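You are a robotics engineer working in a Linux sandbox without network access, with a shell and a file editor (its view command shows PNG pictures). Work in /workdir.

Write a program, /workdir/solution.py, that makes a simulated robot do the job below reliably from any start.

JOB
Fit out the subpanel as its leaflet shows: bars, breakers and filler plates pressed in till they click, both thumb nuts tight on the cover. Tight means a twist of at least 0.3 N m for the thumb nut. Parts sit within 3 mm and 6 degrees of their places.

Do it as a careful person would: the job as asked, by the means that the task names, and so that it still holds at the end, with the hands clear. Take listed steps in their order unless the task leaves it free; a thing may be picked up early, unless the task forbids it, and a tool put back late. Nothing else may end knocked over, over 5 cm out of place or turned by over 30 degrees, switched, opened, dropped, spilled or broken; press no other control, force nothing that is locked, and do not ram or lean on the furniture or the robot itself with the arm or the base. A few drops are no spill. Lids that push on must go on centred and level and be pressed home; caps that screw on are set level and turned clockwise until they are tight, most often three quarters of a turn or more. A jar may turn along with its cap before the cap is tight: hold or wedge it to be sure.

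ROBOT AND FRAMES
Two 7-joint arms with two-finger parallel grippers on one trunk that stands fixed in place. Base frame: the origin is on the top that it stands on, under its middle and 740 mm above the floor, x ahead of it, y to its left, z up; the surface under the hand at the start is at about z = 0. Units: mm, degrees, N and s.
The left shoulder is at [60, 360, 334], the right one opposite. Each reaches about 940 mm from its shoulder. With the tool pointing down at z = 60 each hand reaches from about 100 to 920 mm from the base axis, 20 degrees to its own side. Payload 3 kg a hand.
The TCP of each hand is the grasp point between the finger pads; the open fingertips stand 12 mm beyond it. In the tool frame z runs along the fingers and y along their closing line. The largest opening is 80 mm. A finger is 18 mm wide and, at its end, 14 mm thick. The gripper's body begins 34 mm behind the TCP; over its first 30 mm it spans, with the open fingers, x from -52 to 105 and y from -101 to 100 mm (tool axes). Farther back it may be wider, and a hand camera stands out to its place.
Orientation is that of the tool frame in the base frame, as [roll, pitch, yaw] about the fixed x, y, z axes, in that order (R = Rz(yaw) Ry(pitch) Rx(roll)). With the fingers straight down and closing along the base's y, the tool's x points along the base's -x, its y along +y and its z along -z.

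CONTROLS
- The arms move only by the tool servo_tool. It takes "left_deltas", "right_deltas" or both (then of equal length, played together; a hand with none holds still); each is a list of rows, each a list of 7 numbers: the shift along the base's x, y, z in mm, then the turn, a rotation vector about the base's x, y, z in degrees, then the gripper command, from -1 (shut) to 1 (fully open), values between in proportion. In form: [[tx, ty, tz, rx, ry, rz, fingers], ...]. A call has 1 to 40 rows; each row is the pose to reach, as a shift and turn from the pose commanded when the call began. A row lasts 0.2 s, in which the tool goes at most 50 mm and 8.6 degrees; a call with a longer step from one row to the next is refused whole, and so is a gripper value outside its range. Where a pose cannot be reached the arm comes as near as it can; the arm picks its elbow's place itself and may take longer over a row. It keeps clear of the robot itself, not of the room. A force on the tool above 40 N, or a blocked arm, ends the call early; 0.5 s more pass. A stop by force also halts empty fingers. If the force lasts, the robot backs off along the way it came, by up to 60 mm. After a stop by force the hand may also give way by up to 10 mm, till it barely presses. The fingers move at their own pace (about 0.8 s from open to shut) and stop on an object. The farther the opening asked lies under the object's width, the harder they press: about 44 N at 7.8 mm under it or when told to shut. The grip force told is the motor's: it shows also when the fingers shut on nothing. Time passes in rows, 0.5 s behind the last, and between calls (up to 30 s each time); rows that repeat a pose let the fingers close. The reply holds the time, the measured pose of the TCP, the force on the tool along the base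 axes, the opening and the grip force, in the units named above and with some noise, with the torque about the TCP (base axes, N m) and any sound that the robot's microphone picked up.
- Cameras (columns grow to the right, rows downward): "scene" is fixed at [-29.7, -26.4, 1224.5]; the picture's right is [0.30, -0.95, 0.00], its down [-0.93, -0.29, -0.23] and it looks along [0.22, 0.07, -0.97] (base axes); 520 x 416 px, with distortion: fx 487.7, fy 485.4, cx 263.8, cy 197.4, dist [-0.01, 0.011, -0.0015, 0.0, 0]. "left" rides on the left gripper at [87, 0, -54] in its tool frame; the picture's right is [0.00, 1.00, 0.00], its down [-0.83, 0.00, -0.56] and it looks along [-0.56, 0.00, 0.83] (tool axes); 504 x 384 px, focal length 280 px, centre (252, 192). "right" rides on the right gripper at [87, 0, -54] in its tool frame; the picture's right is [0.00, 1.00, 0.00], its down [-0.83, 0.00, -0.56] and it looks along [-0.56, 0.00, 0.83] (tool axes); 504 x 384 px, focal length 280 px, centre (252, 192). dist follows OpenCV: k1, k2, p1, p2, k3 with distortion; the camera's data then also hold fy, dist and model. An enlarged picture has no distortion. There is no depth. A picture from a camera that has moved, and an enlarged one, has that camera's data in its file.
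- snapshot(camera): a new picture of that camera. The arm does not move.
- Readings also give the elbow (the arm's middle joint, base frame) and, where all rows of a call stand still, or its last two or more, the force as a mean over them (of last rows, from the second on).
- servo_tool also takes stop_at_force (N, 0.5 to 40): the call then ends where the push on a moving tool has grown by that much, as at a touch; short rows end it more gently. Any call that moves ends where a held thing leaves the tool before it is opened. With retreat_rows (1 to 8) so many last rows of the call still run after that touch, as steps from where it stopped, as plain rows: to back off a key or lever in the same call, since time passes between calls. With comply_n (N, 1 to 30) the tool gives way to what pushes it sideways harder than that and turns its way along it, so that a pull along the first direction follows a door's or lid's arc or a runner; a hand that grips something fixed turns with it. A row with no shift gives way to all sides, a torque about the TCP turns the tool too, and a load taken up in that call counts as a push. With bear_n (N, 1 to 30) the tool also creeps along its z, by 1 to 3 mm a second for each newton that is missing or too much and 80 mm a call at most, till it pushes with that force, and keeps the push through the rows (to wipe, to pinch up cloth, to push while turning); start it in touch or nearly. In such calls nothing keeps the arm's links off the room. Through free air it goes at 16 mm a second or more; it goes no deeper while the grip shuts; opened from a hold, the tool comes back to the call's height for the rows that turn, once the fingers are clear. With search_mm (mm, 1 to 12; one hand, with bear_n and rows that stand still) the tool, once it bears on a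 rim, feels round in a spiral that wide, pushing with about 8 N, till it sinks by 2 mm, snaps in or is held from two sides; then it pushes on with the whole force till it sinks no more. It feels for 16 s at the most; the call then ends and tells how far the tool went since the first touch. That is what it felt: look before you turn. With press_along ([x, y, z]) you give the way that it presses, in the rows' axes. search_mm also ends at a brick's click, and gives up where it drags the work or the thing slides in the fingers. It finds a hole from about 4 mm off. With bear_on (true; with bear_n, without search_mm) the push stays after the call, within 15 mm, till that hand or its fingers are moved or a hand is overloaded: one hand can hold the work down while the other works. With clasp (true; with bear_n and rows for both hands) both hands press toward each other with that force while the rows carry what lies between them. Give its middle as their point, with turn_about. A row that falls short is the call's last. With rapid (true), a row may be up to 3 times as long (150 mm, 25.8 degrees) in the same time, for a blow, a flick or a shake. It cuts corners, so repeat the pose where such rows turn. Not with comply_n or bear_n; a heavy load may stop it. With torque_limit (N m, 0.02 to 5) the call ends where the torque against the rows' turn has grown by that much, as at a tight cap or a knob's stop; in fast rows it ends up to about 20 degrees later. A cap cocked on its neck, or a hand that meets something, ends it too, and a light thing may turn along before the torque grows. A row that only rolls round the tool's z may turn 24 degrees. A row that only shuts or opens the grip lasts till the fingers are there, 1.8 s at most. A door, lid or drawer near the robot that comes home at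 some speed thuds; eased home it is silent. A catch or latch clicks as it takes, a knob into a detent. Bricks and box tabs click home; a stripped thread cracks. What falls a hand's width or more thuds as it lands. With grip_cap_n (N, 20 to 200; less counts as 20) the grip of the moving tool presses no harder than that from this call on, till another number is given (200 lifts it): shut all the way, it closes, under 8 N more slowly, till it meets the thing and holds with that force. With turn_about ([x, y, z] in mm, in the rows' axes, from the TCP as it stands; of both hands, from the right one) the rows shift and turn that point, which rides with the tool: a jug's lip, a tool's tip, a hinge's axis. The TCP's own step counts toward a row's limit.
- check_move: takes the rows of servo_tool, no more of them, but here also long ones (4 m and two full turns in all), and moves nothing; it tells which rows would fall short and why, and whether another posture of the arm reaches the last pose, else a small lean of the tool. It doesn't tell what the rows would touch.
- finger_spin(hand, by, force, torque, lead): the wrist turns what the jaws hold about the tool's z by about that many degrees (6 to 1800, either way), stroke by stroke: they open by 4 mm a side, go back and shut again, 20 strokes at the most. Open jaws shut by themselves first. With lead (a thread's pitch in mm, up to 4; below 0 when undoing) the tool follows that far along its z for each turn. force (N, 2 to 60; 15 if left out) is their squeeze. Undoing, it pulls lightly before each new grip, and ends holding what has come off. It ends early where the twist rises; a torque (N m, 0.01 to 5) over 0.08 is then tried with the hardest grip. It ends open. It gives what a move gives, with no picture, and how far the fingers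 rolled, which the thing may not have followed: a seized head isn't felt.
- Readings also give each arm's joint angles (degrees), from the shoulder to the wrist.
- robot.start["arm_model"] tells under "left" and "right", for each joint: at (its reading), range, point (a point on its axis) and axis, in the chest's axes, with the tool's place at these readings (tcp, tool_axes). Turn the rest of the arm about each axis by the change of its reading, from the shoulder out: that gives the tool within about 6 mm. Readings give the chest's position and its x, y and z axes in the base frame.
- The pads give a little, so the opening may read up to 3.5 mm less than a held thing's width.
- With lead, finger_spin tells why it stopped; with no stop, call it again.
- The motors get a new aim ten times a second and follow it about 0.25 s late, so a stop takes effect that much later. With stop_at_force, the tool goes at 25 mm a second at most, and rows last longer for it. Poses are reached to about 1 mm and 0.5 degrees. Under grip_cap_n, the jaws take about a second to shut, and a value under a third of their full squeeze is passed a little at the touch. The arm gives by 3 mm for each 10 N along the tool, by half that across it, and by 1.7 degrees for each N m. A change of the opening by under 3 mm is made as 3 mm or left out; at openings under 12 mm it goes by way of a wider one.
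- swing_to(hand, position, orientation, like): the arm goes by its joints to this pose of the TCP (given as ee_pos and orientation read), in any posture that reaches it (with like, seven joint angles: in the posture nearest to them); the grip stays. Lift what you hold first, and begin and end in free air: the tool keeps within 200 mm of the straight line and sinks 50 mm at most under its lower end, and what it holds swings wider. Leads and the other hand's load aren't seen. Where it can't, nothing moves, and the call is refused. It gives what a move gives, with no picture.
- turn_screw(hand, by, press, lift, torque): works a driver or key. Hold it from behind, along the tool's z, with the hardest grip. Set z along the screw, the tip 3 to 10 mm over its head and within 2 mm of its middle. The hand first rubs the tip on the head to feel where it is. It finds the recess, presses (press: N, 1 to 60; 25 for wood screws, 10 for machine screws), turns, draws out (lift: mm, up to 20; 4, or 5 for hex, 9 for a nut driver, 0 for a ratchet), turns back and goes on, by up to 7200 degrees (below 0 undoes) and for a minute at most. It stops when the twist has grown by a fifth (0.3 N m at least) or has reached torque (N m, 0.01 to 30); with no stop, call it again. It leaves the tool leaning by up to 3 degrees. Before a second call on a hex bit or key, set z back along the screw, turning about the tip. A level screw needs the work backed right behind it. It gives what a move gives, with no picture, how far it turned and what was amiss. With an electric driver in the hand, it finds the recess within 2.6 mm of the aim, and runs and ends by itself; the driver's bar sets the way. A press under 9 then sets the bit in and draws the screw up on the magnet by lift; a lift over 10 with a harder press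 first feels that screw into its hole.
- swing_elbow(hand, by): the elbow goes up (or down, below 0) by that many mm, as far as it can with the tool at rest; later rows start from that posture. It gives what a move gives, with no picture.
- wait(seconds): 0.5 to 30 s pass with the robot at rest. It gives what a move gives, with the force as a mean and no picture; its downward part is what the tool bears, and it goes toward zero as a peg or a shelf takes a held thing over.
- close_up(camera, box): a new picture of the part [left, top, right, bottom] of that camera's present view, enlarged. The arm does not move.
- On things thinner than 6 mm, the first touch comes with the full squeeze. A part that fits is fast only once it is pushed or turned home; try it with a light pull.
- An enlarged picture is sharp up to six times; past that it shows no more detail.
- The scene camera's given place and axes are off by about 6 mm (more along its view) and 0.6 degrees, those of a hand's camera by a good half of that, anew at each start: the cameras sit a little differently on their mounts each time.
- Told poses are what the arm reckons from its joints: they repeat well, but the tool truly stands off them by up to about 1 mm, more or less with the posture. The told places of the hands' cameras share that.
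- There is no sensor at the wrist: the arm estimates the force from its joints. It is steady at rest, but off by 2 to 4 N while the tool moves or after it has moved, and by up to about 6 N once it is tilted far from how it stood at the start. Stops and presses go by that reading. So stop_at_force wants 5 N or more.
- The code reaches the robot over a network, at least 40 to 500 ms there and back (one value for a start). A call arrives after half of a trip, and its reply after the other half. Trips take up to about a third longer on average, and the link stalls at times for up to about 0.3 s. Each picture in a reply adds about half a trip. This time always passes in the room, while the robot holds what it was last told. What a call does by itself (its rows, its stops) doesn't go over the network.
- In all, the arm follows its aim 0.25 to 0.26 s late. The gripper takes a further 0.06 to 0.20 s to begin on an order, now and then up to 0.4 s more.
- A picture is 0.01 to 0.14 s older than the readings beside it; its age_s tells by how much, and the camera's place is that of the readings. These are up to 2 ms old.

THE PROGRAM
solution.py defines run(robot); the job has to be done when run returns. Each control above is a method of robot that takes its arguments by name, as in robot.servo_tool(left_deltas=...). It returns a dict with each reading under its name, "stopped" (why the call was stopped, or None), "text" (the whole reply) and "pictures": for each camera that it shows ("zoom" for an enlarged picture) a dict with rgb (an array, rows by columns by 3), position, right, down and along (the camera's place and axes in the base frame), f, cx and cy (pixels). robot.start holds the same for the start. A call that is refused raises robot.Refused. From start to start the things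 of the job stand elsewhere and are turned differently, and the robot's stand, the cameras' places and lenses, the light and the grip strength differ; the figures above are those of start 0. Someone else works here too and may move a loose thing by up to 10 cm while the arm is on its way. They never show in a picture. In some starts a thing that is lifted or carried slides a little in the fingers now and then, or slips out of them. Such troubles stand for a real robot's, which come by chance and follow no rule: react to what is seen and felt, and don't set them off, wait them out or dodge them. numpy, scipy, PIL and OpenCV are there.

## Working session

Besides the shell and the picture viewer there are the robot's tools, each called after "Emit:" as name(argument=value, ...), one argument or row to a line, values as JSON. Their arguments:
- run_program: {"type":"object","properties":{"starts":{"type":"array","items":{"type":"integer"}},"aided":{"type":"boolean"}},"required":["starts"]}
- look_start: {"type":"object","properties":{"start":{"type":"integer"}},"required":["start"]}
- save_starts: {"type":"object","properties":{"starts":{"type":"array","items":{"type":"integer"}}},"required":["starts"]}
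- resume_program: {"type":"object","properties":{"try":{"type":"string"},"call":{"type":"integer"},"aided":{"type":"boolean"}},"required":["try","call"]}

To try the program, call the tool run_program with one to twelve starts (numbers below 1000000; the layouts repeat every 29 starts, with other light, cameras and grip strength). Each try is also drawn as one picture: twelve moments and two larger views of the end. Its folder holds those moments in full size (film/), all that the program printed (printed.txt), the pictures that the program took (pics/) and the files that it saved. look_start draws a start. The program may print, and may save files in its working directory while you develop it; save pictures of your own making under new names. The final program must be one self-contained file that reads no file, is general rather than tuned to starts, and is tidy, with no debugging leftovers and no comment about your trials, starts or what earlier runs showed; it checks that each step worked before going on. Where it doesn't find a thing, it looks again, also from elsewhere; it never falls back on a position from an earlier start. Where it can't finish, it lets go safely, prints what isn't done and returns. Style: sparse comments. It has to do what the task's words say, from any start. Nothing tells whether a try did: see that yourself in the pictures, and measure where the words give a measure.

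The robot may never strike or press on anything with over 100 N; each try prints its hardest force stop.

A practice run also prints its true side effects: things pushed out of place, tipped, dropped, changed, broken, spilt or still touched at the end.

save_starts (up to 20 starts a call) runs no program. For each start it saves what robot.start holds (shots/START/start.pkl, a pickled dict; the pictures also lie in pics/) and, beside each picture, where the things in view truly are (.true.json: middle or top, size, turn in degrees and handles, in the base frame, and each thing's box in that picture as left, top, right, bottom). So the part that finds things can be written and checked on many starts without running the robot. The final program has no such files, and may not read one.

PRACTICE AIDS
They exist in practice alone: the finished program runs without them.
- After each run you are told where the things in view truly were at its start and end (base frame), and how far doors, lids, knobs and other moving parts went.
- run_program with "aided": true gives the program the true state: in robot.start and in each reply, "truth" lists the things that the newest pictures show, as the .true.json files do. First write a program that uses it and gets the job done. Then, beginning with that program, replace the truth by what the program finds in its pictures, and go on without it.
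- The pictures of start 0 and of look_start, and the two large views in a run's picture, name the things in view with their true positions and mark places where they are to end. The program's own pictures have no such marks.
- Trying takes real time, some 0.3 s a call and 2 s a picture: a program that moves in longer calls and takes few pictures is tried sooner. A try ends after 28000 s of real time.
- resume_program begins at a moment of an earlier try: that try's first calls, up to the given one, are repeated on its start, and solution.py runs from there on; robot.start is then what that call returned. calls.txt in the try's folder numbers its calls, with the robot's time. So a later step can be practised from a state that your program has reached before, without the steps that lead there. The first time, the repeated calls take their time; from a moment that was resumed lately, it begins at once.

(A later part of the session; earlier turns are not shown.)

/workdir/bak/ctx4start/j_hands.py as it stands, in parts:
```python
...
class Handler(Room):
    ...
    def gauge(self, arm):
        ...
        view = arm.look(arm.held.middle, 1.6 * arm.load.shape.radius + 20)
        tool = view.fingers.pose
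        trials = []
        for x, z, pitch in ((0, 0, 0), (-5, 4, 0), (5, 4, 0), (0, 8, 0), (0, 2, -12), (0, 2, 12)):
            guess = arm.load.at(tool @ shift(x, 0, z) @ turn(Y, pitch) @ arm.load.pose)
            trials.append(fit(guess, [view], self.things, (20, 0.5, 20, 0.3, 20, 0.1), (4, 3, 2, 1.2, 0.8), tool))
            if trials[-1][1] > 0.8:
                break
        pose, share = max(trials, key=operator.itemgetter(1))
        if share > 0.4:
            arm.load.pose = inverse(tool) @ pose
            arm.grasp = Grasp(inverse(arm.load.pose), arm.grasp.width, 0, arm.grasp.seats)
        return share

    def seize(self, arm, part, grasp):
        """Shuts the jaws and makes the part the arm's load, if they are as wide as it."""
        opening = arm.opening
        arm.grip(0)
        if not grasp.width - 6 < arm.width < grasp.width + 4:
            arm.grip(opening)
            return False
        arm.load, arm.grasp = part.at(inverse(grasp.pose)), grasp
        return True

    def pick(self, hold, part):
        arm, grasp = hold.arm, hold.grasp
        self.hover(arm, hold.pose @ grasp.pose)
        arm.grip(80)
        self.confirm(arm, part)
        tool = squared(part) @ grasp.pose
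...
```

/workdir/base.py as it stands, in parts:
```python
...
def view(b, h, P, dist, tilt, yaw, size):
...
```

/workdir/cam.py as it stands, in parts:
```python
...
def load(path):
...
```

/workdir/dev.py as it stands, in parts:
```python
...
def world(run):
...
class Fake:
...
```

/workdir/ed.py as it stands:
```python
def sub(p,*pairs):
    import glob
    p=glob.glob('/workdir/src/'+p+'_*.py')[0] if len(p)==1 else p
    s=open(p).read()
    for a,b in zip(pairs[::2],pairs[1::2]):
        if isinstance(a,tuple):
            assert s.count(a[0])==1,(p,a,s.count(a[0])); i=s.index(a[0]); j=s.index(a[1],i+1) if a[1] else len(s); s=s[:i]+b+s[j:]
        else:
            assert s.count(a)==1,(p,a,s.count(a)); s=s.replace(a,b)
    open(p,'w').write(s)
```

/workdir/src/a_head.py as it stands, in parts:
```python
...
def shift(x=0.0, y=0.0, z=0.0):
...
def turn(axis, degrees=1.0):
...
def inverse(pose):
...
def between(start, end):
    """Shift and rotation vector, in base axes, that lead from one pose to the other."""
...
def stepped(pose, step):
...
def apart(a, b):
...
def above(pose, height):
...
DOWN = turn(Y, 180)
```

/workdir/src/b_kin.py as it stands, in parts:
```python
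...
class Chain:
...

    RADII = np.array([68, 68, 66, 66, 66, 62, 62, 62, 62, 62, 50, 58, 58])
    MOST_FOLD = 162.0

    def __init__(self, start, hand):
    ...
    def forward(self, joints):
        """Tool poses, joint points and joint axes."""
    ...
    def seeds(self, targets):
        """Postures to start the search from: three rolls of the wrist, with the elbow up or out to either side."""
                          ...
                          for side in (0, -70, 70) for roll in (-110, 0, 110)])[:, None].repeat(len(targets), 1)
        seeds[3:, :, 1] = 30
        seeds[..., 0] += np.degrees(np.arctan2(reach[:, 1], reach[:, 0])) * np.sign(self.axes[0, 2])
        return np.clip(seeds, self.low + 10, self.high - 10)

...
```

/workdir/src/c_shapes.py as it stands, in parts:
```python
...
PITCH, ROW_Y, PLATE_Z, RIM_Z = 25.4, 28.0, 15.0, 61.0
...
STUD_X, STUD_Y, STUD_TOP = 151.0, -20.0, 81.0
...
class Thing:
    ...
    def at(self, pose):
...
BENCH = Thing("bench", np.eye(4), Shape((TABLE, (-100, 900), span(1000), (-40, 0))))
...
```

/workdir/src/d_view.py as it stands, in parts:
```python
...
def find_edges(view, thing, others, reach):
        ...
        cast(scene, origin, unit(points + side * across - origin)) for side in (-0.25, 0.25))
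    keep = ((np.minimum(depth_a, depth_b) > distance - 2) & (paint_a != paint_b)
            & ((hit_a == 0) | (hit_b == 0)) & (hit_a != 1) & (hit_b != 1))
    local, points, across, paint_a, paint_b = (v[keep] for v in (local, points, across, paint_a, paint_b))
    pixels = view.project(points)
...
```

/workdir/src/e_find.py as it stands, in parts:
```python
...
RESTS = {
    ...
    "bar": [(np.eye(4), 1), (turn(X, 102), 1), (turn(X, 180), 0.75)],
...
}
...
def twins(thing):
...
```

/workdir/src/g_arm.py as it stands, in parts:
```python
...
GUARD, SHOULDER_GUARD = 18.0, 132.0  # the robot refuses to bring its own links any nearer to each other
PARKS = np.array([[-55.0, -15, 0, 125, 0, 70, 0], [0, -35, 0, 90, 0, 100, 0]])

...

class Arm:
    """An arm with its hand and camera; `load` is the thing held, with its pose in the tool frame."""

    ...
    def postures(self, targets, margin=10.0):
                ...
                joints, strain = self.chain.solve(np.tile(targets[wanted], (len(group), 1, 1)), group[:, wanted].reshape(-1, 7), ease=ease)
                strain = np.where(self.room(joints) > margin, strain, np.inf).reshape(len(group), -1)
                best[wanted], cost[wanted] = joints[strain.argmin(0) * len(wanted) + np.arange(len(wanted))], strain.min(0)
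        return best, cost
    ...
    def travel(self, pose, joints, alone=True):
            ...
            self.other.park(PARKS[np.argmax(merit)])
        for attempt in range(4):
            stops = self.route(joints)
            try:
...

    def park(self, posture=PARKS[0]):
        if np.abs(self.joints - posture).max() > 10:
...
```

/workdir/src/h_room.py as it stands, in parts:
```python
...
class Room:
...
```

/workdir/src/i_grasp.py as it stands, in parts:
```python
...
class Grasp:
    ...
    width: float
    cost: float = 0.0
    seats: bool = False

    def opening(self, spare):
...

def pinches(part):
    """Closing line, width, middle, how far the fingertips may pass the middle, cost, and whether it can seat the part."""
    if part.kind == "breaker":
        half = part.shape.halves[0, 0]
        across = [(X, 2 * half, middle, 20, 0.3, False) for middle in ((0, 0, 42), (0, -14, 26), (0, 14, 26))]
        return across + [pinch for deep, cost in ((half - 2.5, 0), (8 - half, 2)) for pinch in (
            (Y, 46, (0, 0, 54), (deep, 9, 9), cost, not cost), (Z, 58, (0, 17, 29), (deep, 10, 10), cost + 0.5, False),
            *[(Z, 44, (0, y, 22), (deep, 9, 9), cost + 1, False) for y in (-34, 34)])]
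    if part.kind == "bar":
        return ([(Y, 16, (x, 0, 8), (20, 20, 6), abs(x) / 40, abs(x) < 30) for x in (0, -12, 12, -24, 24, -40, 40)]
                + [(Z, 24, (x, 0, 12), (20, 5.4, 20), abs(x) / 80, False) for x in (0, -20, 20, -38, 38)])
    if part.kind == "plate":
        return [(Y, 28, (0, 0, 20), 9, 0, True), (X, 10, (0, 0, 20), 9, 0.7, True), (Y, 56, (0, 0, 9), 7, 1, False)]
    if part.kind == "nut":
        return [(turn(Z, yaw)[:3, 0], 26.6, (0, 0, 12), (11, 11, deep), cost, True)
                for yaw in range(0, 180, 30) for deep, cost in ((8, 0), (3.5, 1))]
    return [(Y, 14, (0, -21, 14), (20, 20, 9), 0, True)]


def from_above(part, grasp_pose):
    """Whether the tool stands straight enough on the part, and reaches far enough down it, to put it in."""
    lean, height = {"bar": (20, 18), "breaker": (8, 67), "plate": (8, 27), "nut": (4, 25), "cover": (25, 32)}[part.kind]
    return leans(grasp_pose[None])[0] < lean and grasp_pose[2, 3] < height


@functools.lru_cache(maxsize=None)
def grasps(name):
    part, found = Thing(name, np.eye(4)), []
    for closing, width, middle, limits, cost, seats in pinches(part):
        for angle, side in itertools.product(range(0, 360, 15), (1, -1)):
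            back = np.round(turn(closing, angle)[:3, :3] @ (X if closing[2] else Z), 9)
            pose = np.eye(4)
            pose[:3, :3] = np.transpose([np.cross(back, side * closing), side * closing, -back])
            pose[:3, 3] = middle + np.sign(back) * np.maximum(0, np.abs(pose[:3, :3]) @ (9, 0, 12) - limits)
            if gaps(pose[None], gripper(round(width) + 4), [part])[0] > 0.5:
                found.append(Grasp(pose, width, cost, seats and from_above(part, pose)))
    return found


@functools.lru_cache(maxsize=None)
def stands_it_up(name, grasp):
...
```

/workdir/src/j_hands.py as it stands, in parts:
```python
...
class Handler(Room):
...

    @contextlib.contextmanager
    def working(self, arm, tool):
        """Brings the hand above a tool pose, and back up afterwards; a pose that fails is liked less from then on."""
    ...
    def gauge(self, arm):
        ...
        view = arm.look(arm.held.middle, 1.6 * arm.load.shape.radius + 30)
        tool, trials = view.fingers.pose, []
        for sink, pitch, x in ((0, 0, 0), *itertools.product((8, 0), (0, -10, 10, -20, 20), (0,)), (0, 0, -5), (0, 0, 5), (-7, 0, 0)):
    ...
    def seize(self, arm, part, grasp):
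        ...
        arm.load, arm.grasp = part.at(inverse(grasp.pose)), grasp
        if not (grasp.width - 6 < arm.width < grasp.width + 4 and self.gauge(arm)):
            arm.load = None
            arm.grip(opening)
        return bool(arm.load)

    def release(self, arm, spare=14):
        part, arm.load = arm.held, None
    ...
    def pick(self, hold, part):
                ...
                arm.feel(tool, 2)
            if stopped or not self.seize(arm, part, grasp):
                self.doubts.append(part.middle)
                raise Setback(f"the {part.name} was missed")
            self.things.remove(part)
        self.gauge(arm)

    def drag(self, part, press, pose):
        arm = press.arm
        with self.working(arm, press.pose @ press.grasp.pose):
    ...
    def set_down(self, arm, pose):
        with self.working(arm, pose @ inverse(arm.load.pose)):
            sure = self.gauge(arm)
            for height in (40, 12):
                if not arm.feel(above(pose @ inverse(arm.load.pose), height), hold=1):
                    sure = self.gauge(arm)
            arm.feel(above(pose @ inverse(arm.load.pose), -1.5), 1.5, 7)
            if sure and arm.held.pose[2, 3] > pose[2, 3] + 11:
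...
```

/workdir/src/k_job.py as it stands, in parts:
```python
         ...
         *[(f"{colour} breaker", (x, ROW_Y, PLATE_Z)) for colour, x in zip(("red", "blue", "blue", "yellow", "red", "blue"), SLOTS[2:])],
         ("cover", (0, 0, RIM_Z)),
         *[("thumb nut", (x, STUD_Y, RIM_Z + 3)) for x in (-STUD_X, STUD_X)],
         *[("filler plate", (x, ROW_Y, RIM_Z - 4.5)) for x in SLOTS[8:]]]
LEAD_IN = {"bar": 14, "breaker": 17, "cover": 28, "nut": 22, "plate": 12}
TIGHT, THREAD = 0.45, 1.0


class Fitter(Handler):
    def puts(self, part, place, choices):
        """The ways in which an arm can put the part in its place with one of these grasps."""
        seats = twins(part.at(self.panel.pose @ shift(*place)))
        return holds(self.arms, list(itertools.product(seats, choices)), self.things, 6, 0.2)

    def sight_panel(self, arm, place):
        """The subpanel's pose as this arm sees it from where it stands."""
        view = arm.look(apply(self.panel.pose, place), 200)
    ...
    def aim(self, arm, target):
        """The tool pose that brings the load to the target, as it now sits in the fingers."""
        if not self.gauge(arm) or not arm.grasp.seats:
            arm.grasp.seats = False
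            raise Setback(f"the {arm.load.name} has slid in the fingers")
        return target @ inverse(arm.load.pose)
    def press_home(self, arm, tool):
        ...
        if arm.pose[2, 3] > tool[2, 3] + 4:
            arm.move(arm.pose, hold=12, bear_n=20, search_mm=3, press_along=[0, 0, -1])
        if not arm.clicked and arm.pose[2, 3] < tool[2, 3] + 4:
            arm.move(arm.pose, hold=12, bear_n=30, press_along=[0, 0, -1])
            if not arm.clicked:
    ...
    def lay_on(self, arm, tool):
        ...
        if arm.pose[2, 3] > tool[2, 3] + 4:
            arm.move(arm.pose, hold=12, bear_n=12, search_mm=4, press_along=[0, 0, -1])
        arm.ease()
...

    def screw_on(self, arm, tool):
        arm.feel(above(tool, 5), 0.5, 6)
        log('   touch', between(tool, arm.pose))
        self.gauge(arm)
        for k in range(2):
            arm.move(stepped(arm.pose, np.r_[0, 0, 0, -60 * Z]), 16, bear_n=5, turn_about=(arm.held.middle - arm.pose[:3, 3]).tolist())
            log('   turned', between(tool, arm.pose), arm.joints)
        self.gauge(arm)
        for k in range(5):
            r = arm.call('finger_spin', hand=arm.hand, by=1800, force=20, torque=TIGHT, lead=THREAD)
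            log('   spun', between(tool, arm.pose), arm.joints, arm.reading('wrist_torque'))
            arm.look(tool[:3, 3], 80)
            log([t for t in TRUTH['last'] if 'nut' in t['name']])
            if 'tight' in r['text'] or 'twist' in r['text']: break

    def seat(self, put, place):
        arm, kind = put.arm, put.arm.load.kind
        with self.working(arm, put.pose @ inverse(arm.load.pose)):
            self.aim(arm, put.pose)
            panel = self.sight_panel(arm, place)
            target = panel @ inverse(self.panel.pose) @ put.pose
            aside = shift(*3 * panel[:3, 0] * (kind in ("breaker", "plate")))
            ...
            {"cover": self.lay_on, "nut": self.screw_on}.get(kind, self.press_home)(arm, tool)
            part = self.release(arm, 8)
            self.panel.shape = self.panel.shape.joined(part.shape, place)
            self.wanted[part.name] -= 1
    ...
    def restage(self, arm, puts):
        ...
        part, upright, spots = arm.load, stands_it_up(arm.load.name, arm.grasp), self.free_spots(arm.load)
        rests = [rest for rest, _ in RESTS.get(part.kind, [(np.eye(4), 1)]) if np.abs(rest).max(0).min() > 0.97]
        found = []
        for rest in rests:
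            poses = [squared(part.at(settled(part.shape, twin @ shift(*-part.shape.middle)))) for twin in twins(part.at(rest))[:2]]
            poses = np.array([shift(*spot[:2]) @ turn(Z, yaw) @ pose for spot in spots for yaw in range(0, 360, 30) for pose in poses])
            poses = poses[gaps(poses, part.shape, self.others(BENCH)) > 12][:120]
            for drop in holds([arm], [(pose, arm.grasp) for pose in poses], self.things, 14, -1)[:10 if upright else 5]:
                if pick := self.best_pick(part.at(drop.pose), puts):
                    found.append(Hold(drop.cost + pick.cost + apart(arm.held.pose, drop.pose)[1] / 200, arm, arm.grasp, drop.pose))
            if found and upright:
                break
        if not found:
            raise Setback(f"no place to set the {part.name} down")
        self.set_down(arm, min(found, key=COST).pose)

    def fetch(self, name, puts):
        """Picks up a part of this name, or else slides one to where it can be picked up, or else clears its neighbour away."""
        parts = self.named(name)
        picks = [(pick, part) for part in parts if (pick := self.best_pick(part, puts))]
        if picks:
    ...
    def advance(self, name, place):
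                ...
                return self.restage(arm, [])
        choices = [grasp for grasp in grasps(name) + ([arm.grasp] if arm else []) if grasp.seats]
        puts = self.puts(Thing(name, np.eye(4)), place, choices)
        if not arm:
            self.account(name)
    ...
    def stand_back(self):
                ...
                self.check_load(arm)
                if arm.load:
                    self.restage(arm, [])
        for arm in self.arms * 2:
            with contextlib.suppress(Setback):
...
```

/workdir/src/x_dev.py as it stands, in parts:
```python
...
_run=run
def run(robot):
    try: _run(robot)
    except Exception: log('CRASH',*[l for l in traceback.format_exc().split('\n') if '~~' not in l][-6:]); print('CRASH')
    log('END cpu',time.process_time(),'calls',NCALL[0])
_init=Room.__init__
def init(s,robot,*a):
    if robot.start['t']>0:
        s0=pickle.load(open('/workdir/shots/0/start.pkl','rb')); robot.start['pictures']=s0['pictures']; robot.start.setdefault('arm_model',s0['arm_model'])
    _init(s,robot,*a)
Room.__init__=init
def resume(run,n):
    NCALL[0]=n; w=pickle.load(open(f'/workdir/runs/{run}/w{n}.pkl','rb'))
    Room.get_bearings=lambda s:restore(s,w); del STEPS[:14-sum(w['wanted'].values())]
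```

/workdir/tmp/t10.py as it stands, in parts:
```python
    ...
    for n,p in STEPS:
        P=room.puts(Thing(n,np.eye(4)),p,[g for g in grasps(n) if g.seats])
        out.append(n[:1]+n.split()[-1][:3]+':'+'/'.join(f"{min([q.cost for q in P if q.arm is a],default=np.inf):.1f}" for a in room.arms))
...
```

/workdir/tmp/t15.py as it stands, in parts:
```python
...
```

```bash
cd /workdir && export OMP_NUM_THREADS=1
python3 - <<'E'
from ed import sub
sub('b','    MOST_FOLD = 162.0\n','    MOST_FOLD = 174.0\n','        seeds[3:, :, 1] = 30\n','        seeds[3:, :, 1] = np.where(np.linalg.norm(reach, axis=1) < 350, -45, 30)\n')
sub('d',("    keep = ((np.minimum(depth_a, depth_b)","    local, points, across, paint_a"),'''    hidden_a, hidden_b = depth_a < distance - 2, depth_b < distance - 2
    keep = ((paint_a != paint_b) & ((hit_a == 0) | (hit_b == 0)) & (hit_a != 1) & (hit_b != 1)
            & ~(hidden_a & hidden_b) & ~(hidden_a & (hit_a != 0)) & ~(hidden_b & (hit_b != 0)))
''')
sub('g','''PARKS = np''','''SWING_FOLD = 159.0  # it swings to no tighter elbow than this, though it servos there
PARKS = np''',
'''class Arm:
''','''def unfolded(joints):
    return joints + np.maximum(0, joints[..., 3:4] - SWING_FOLD) * (0, 0, 0, -1, 0, 1, 0)


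class Arm:
''',
'''                strain = np.where(self.room(joints) > margin, strain, np.inf).reshape(len(group), -1)
''','''                for posture, matters in ((joints, True), (unfolded(joints), joints[:, 3] > SWING_FOLD)):
                    some = np.flatnonzero(np.isfinite(strain) & matters)
                    if len(some):
                        strain[some[self.room(posture[some]) < margin]] = np.inf
                strain = (strain + 0.5 * (joints[:, 3] > SWING_FOLD)).reshape(len(group), -1)
''',
("        for attempt in range(4):\n            stops = self.route","    def park"),'''        if self.joints[3] > SWING_FOLD + 2:
            self.move(self.chain.forward(unfolded(self.joints))[0][0], 12)
        folded = joints[3] > SWING_FOLD
        for attempt in range(4):
            stops = self.route(unfolded(joints))
            try:
                while stops:
                    self.swing(stops[0], None if stops[1:] or folded else pose)
                    stops.pop(0)
            except Refusal:
                if attempt:
                    self.refused.append(stops[0])
                    if not stops[1:]:
                        break
                else:
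                    self.move(shift(20, 0, 30) @ self.pose, 10)
                continue
            if folded and self.move(pose, 12):
                break
            self.call("wait", seconds=0.5)
            return
        raise Setback(f"the {self.hand} arm found no way")

''',
'''    @contextlib.contextmanager
    def dip''','''    def bear(self, force, **options):
        self.move(self.pose, hold=12, bear_n=force, press_along=[0, 0, -1], **options)

    @contextlib.contextmanager
    def dip''')
sub('i','    seats: bool = False\n','',
("def pinches","@functools.lru_cache(maxsize=None)\ndef stands_it_up"),'''def pinches(part):
    """Closing line, width, middle, how far the fingertips may pass the middle, and cost."""
    if part.kind == "breaker":
        half = part.shape.halves[0, 0]
        across = [(X, 2 * half, middle, 20, 0.3) for middle in ((0, 0, 42), (0, -14, 26), (0, 14, 26))]
        return across + [pinch for deep, cost in ((half - 2.5, 0), (8 - half, 2)) for pinch in (
            (Y, 46, (0, 0, 54), (deep, 9, 9), cost), (Z, 58, (0, 17, 29), (deep, 10, 10), cost + 0.5),
            *[(Z, 44, (0, y, 22), (deep, 9, 9), cost + 1) for y in (-34, 34)])]
    if part.kind == "bar":
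        return ([(Y, 16, (x, 0, 8), (20, 20, 6), abs(x) / 40) for x in (0, -12, 12, -24, 24, -40, 40)]
                + [(Z, 24, (x, 0, 12), (20, 5.4, 20), abs(x) / 80) for x in (0, -20, 20, -38, 38)])
    if part.kind == "plate":
        return [(Y, 28, (0, 0, 20), 9, 0), (X, 10, (0, 0, 20), 9, 1), (Y, 56, (0, 0, 9), 7, 1)]
    if part.kind == "nut":
        return [(turn(Z, yaw)[:3, 0], 26.6, (0, 0, 12), (11, 11, deep), cost) for yaw in range(0, 180, 30) for deep, cost in ((8, 0), (3.5, 1))]
    return [(Y, 14, (0, -21, 14), (20, 20, 9), 0)]


@functools.lru_cache(maxsize=None)
def grasps(name):
    part, found = Thing(name, np.eye(4)), []
    for closing, width, middle, limits, cost in pinches(part):
        for angle, side in itertools.product(range(0, 360, 15), (1, -1)):
            back = np.round(turn(closing, angle)[:3, :3] @ (X if closing[2] else Z), 9)
            pose = np.eye(4)
            pose[:3, :3] = np.transpose([np.cross(back, side * closing), side * closing, -back])
            pose[:3, 3] = middle + np.sign(back) * np.maximum(0, np.abs(pose[:3, :3]) @ (9, 0, 12) - limits)
            if gaps(pose[None], gripper(round(width) + 4), [part])[0] > 0.5:
                found.append(Grasp(pose, width, cost))
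    return found


def can_seat(part, grasp):
    """Whether the tool stands straight, central and deep enough on the part to put it in."""
    widths, lean, aside, height = {"bar": ((16,), 20, 30, 18), "breaker": ((46,), 8, 6, 67), "plate": ((10, 28), 8, 6, 27),
                                   "nut": ((26.6,), 4, 3, 25), "cover": ((14,), 36, 25, 32)}[part.kind]
    x, _, z = grasp.pose[:3, 3]
    return grasp.sure and grasp.width in widths and leans(grasp.pose[None])[0] < lean and abs(x) < aside and z < height


''','    cost: float = 0.0\n','    cost: float = 0.0\n    sure: bool = True\n')
sub('j',("        tool, trials = view.fingers","    def release"),'''        tool = view.fingers.pose

        def trial(sink, pitch, x, slack=(20, 0.5, 20, 0.3, 20, 0.1)):
            part = arm.load.at(above(tool, -sink) @ shift(x) @ turn(Y, pitch) @ arm.load.pose)
            part.pose, part.trust = fit(part, [view], self.things, slack, (4, 3, 2, 1.2, 0.8), tool)
            return part

        trials = [trial(0, 0, 0, (1, 0.5, 0.3, 0.3, 0.1, 0.1))]
        if trials[0].trust < 0.8:
            slides = (*itertools.product((0, 8), (0, -10, 10, -20, 20), (0,)), (0, 0, -5), (0, 0, 5), (-7, 0, 0))
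            trials += [trial(*slide) for slide in slides]
        best = max(trials, key=lambda part: part.trust + agreement(view, part, self.things)[0] / 2 + 0.12 * (part is trials[0]))
        if best.trust > 0.55:
            arm.load.pose = inverse(tool) @ best.pose
        arm.grasp = Grasp(inverse(arm.load.pose), arm.grasp.width, sure=best.trust > 0.55)
        return arm.grasp.sure

    def seize(self, arm, part, grasp):
        """Shuts the jaws and makes the part the arm's load, if it is then felt and seen between them."""
        opening = arm.opening
        arm.grip(0)
        arm.load, arm.grasp = part.at(inverse(grasp.pose)), grasp
        if not (grasp.width - 6 < arm.width < grasp.width + 4 and self.gauge(arm)):
            arm.load = None
            arm.grip(opening)
        return bool(arm.load)

''',
'''            if stopped or not self.seize(arm, part, grasp):
                self.doubts.append(part.middle)
                raise Setback(f"the {part.name} was missed")
            self.things.remove(part)
''','''            self.things.remove(part)
            if stopped or not self.seize(arm, part, grasp):
                self.doubts.append(part.middle)
                raise Setback(f"the {part.name} was missed")
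''',
'''            sure = self.gauge(arm)
            for height in (40, 12):
                if not arm.feel(above(pose @ inverse(arm.load.pose), height), hold=1):
                    sure = self.gauge(arm)
''','''            self.gauge(arm)
            arm.feel(above(pose @ inverse(arm.load.pose), 16), hold=1)
            sure = self.gauge(arm)
''')
sub('k','("cover", (0, 0, RIM_Z))','("cover", (0, 0, RIM_Z + 1))','STUD_Y, RIM_Z + 3)','STUD_Y, RIM_Z + 4)','RIM_Z - 4.5','RIM_Z - 3.5','TIGHT, THREAD = 0.45, 1.0','TIGHT, THREAD = 0.6, 1.0',
'''class Fitter(Handler):
''','''class Fitter(Handler):
    """Works through the leaflet."""

    def __init__(self, robot):
        super().__init__(robot, [name for name, _ in STEPS])
        self.faults = []

''',
'''        if not self.gauge(arm) or not arm.grasp.seats:
            arm.grasp.seats = False
''','''        self.gauge(arm)
        if not can_seat(arm.load, arm.grasp):
''',
'arm.move(arm.pose, hold=12, bear_n=20, search_mm=3, press_along=[0, 0, -1])','arm.bear(20, search_mm=3)',
'arm.move(arm.pose, hold=12, bear_n=30, press_along=[0, 0, -1])','arm.bear(30)',
'arm.move(arm.pose, hold=12, bear_n=12, search_mm=4, press_along=[0, 0, -1])','arm.bear(12, search_mm=4)',
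("    def screw_on","    def seat("),'''    def screw_on(self, arm, tool):
        arm.feel(above(tool, 5), 0.5, 6)
        arm.bear(10, search_mm=3)
        arm.move(stepped(arm.pose, np.r_[0, 0, 0, -90 * Z]), 16, bear_n=6, turn_about=(arm.held.middle - arm.pose[:3, 3]).tolist())
        arm.ease()
        self.gauge(arm)
        if arm.held.pose[2, 3] > STUD_TOP - 5:
            raise Setback("the thumb nut did not go onto its stud")
        arm.load, tight = None, 0
        for _ in range(12):
            told = arm.call("finger_spin", hand=arm.hand, by=1800, force=35, torque=TIGHT, lead=THREAD)["text"]
            arm.opening = arm.width
            if re.search("(on|hold) nothing", told):
                self.doubts.append(tool[:3, 3])
                raise Setback("the thumb nut came off its stud")
            tight += bool(re.search("twist at the wrist rose|turns too hard", told))
            if tight == 2:
                return
        self.faults.append("a thumb nut was not felt to get tight")

''',
'        arm, kind = put.arm, put.arm.load.kind\n','        arm, part, kind = put.arm, put.arm.load, put.arm.load.kind\n',
'            part = self.release(arm, 8)\n','            if arm.load:\n                self.release(arm, 8)\n',
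("        rests = [rest for rest, _ in RESTS.get","    def fetch"),'''        rests = [rest for rest, _ in RESTS.get(part.kind, [(np.eye(4), 1)]) if np.abs(rest).max(0).min() > 0.97]
        as_held, found = DOWN @ part.pose, []
        for rest in [*rests, as_held]:
            if found and (upright or rest is as_held):
                break
            poses = [squared(part.at(settled(part.shape, twin @ shift(*-part.shape.middle)))) for twin in twins(part.at(rest))[:2]]
            if rest is as_held:
                poses = [max(above(rest, 14), settled(part.shape, rest), key=lambda pose: pose[2, 3])]
            poses = np.array([shift(*spot[:2]) @ turn(Z, yaw) @ pose for spot in spots for yaw in range(0, 360, 30) for pose in poses])
            poses = poses[gaps(poses, part.shape, self.others(BENCH)) > 12][:120]
            for drop in holds([arm], [(pose, arm.grasp) for pose in poses], self.things, 14, -1)[:10 if upright else 5]:
                pick = self.best_pick(part.at(drop.pose), puts)
                drop.cost += (pick.cost if pick else 50) + apart(arm.held.pose, drop.pose)[1] / 200
                found.append(drop)
        if not found:
            raise Setback(f"no place to set the {part.name} down")
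        self.set_down(arm, min(found, key=COST).pose)

''',
'''        choices = [grasp for grasp in grasps(name) + ([arm.grasp] if arm else []) if grasp.seats]
        puts = self.puts(Thing(name, np.eye(4)), place, choices)
''','''        puts = self.puts(Thing(name, np.eye(4)), place, grasps(name) + ([arm.grasp] if arm else []))
''',
'list(itertools.product(seats, choices))','[(seat, grasp) for grasp in choices if can_seat(part, grasp) for seat in seats]',
("def run(robot)",None),'''def run(robot):
    fitter, steps = Fitter(robot), list(STEPS)
    try:
        fitter.get_bearings()
        while steps:
            fitter.put_in(*steps[0])
            steps.pop(0)
    except Setback as setback:
        fitter.faults.append(f"{setback}, so these are not fitted: {', '.join(name for name, _ in steps)}")
    fitter.stand_back()
    print(f"Not done: {'; '.join(fitter.faults)}." if fitter.faults else "The subpanel is fitted out.")
''')
E
sed -i 's/Fitter(Fake(0),\[[^]]*\])/Fitter(Fake(0))/; s/\[g for g in grasps(n) if g.seats\]/grasps(n)/' tmp/t1[0-5].py; sed -i '$d' tmp/t10.py; time python3 tmp/t10.py; python3 tmp/t15.py | sed 's/np.float64//g' | tr '|' '\n' | grep -E '^ (2|16|18) '
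cat > tmp/t16.py <<'E'
from ds import *
from multiprocessing import Pool
def work(run):
    T,E,w=world(run); room=Fitter(Fake(0)); room.things+=T; room.panel=T[0]; out=[run[-3:]]
    for name,place in STEPS:
        parts=room.named(name); t=time.time()
        if not parts: continue
        ok=[p for p in parts if room.best_pick(p,[])]
        if not ok:
            way=best_drag(room.arms,parts[0],room.others(parts[0]))
            out.append(f'{name} {parts[0].middle[:2].round()} '+(f'{way[0].arm.hand[0]} w{way[0].grasp.width:.0f} lean{leans((way[0].pose@way[0].grasp.pose)[None])[0]:.0f} {(parts[0].at(way[1]).middle-parts[0].middle)[:2].round()} {between(way[0].pose,way[1])[5]:.0f}' if way else 'NONE')+f' {time.time()-t:.0f}s |')
        room.things.remove((ok or parts)[0])
    return ' '.join(out)
if __name__=='__main__':
    with Pool(2) as p: print('\n'.join(p.map(work,sorted(sum([glob.glob('/workdir/runs/'+a) for a in sys.argv[1:]],[])))))
E
time python3 tmp/t16.py '01[67]*'
```

```text
275 100 wbar:4.3/3.0 gbar:2.9/2.8 mbre:1.3/0.6 rbre:2.5/1.9 bbre:2.4/1.8 bbre:2.3/1.8 ybre:2.2/1.7 rbre:1.9/1.7 bbre:1.8/1.7 ccov:2.8/2.4 tnut:inf/1.9 tnut:1.6/2.1 fpla:1.8/1.8 fpla:1.8/1.8
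325 200 wbar:inf/3.2 gbar:3.5/2.9 mbre:1.2/0.9 rbre:2.6/2.1 bbre:2.5/2.1 bbre:2.4/2.0 ybre:2.3/1.9 rbre:2.2/1.9 bbre:2.2/1.8 ccov:3.2/2.6 tnut:inf/2.3 tnut:1.7/1.6 fpla:2.0/1.9 fpla:1.9/1.9
 2 [271. 457.] [('l', (2.1), 45), ('r', (2.0), 30)] 
 16 [226. 549.] [('l', (1.5), 15)] 
 18 [307. 489.] [('l', (1.4), 0)] 
rt0
rt1 white bar [527. 253.] l w0 lean0 [-18. -30.] 60 1s | green bar [445.  97.] l w41 lean0 [35. -0.] -90 1s |
rt4 white bar [517.  28.] l w0 lean0 [-13.  -7.] 60 1s | green bar [448. -84.] r w41 lean0 [30. 17.] 90 1s |
t10 white bar [495.  93.] l w0 lean0 [  7. -13.] -60 1s |
t12 white bar [491. 244.] l w50 lean0 [13.  8.] -60 1s | green bar [494. 133.] l w0 lean0 [-13.   7.] 30 1s | main breaker [182. 260.] r w31 lean0 [  0. -35.] 0 1s |
t13
t17 white bar [517.  55.] l w41 lean0 [13.  8.] 30 1s | green bar [454.   2.] l w50 lean20 [52. 30.] -60 2s |
t19 white bar [486. 242.] l w0 lean0 [ 8. 13.] 60 1s | green bar [426.   2.] l w50 lean20 [15.  0.] 60 1s |
rt2 white bar [442. 198.] NONE 1s |
rt3 white bar [452. 201.] NONE 1s | yellow breaker [364.  -5.] r w31 lean0 [ 18. -30.] 0 1s | filler plate [129. 216.] r w0 lean20 [ -8. -13.] 0 1s |
rt5 white bar [440. 272.] l w50 lean20 [60. -0.] 30 1s |
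rt6 thumb nut [432.  82.] l w0 lean0 [35.  0.] 0 1s |
rt7 thumb nut [344. 407.] NONE 0s |
rt8 yellow breaker [ 344. -219.] l w31 lean0 [  0. -35.] 0 1s |
rt9 white bar [500. 156.] l w50 lean0 [15.  0.] -60 1s | green bar [191. 254.] NONE 1s |
real	0m13.450s
user	0m13.101s
sys	0m0.278s

real	0m49.690s
user	1m34.369s
sys	0m0.918s
```

```bash
cd /workdir && ls && wc -l src/*
```

```text
__pycache__
ba.py
bak
base.py
build.sh
cam.py
dev.py
ed.py
lg.sh
lg2.sh
mont.py
pics
runs
shots
show.py
solution.py
src
start0
tmp
   71 src/a_head.py
   82 src/b_kin.py
  196 src/c_shapes.py
  211 src/d_view.py
  145 src/e_find.py
   42 src/f_clear.py
  253 src/g_arm.py
  160 src/h_room.py
  186 src/i_grasp.py
  167 src/j_hands.py
  211 src/k_job.py
  101 src/x_dev.py
 1825 total
```

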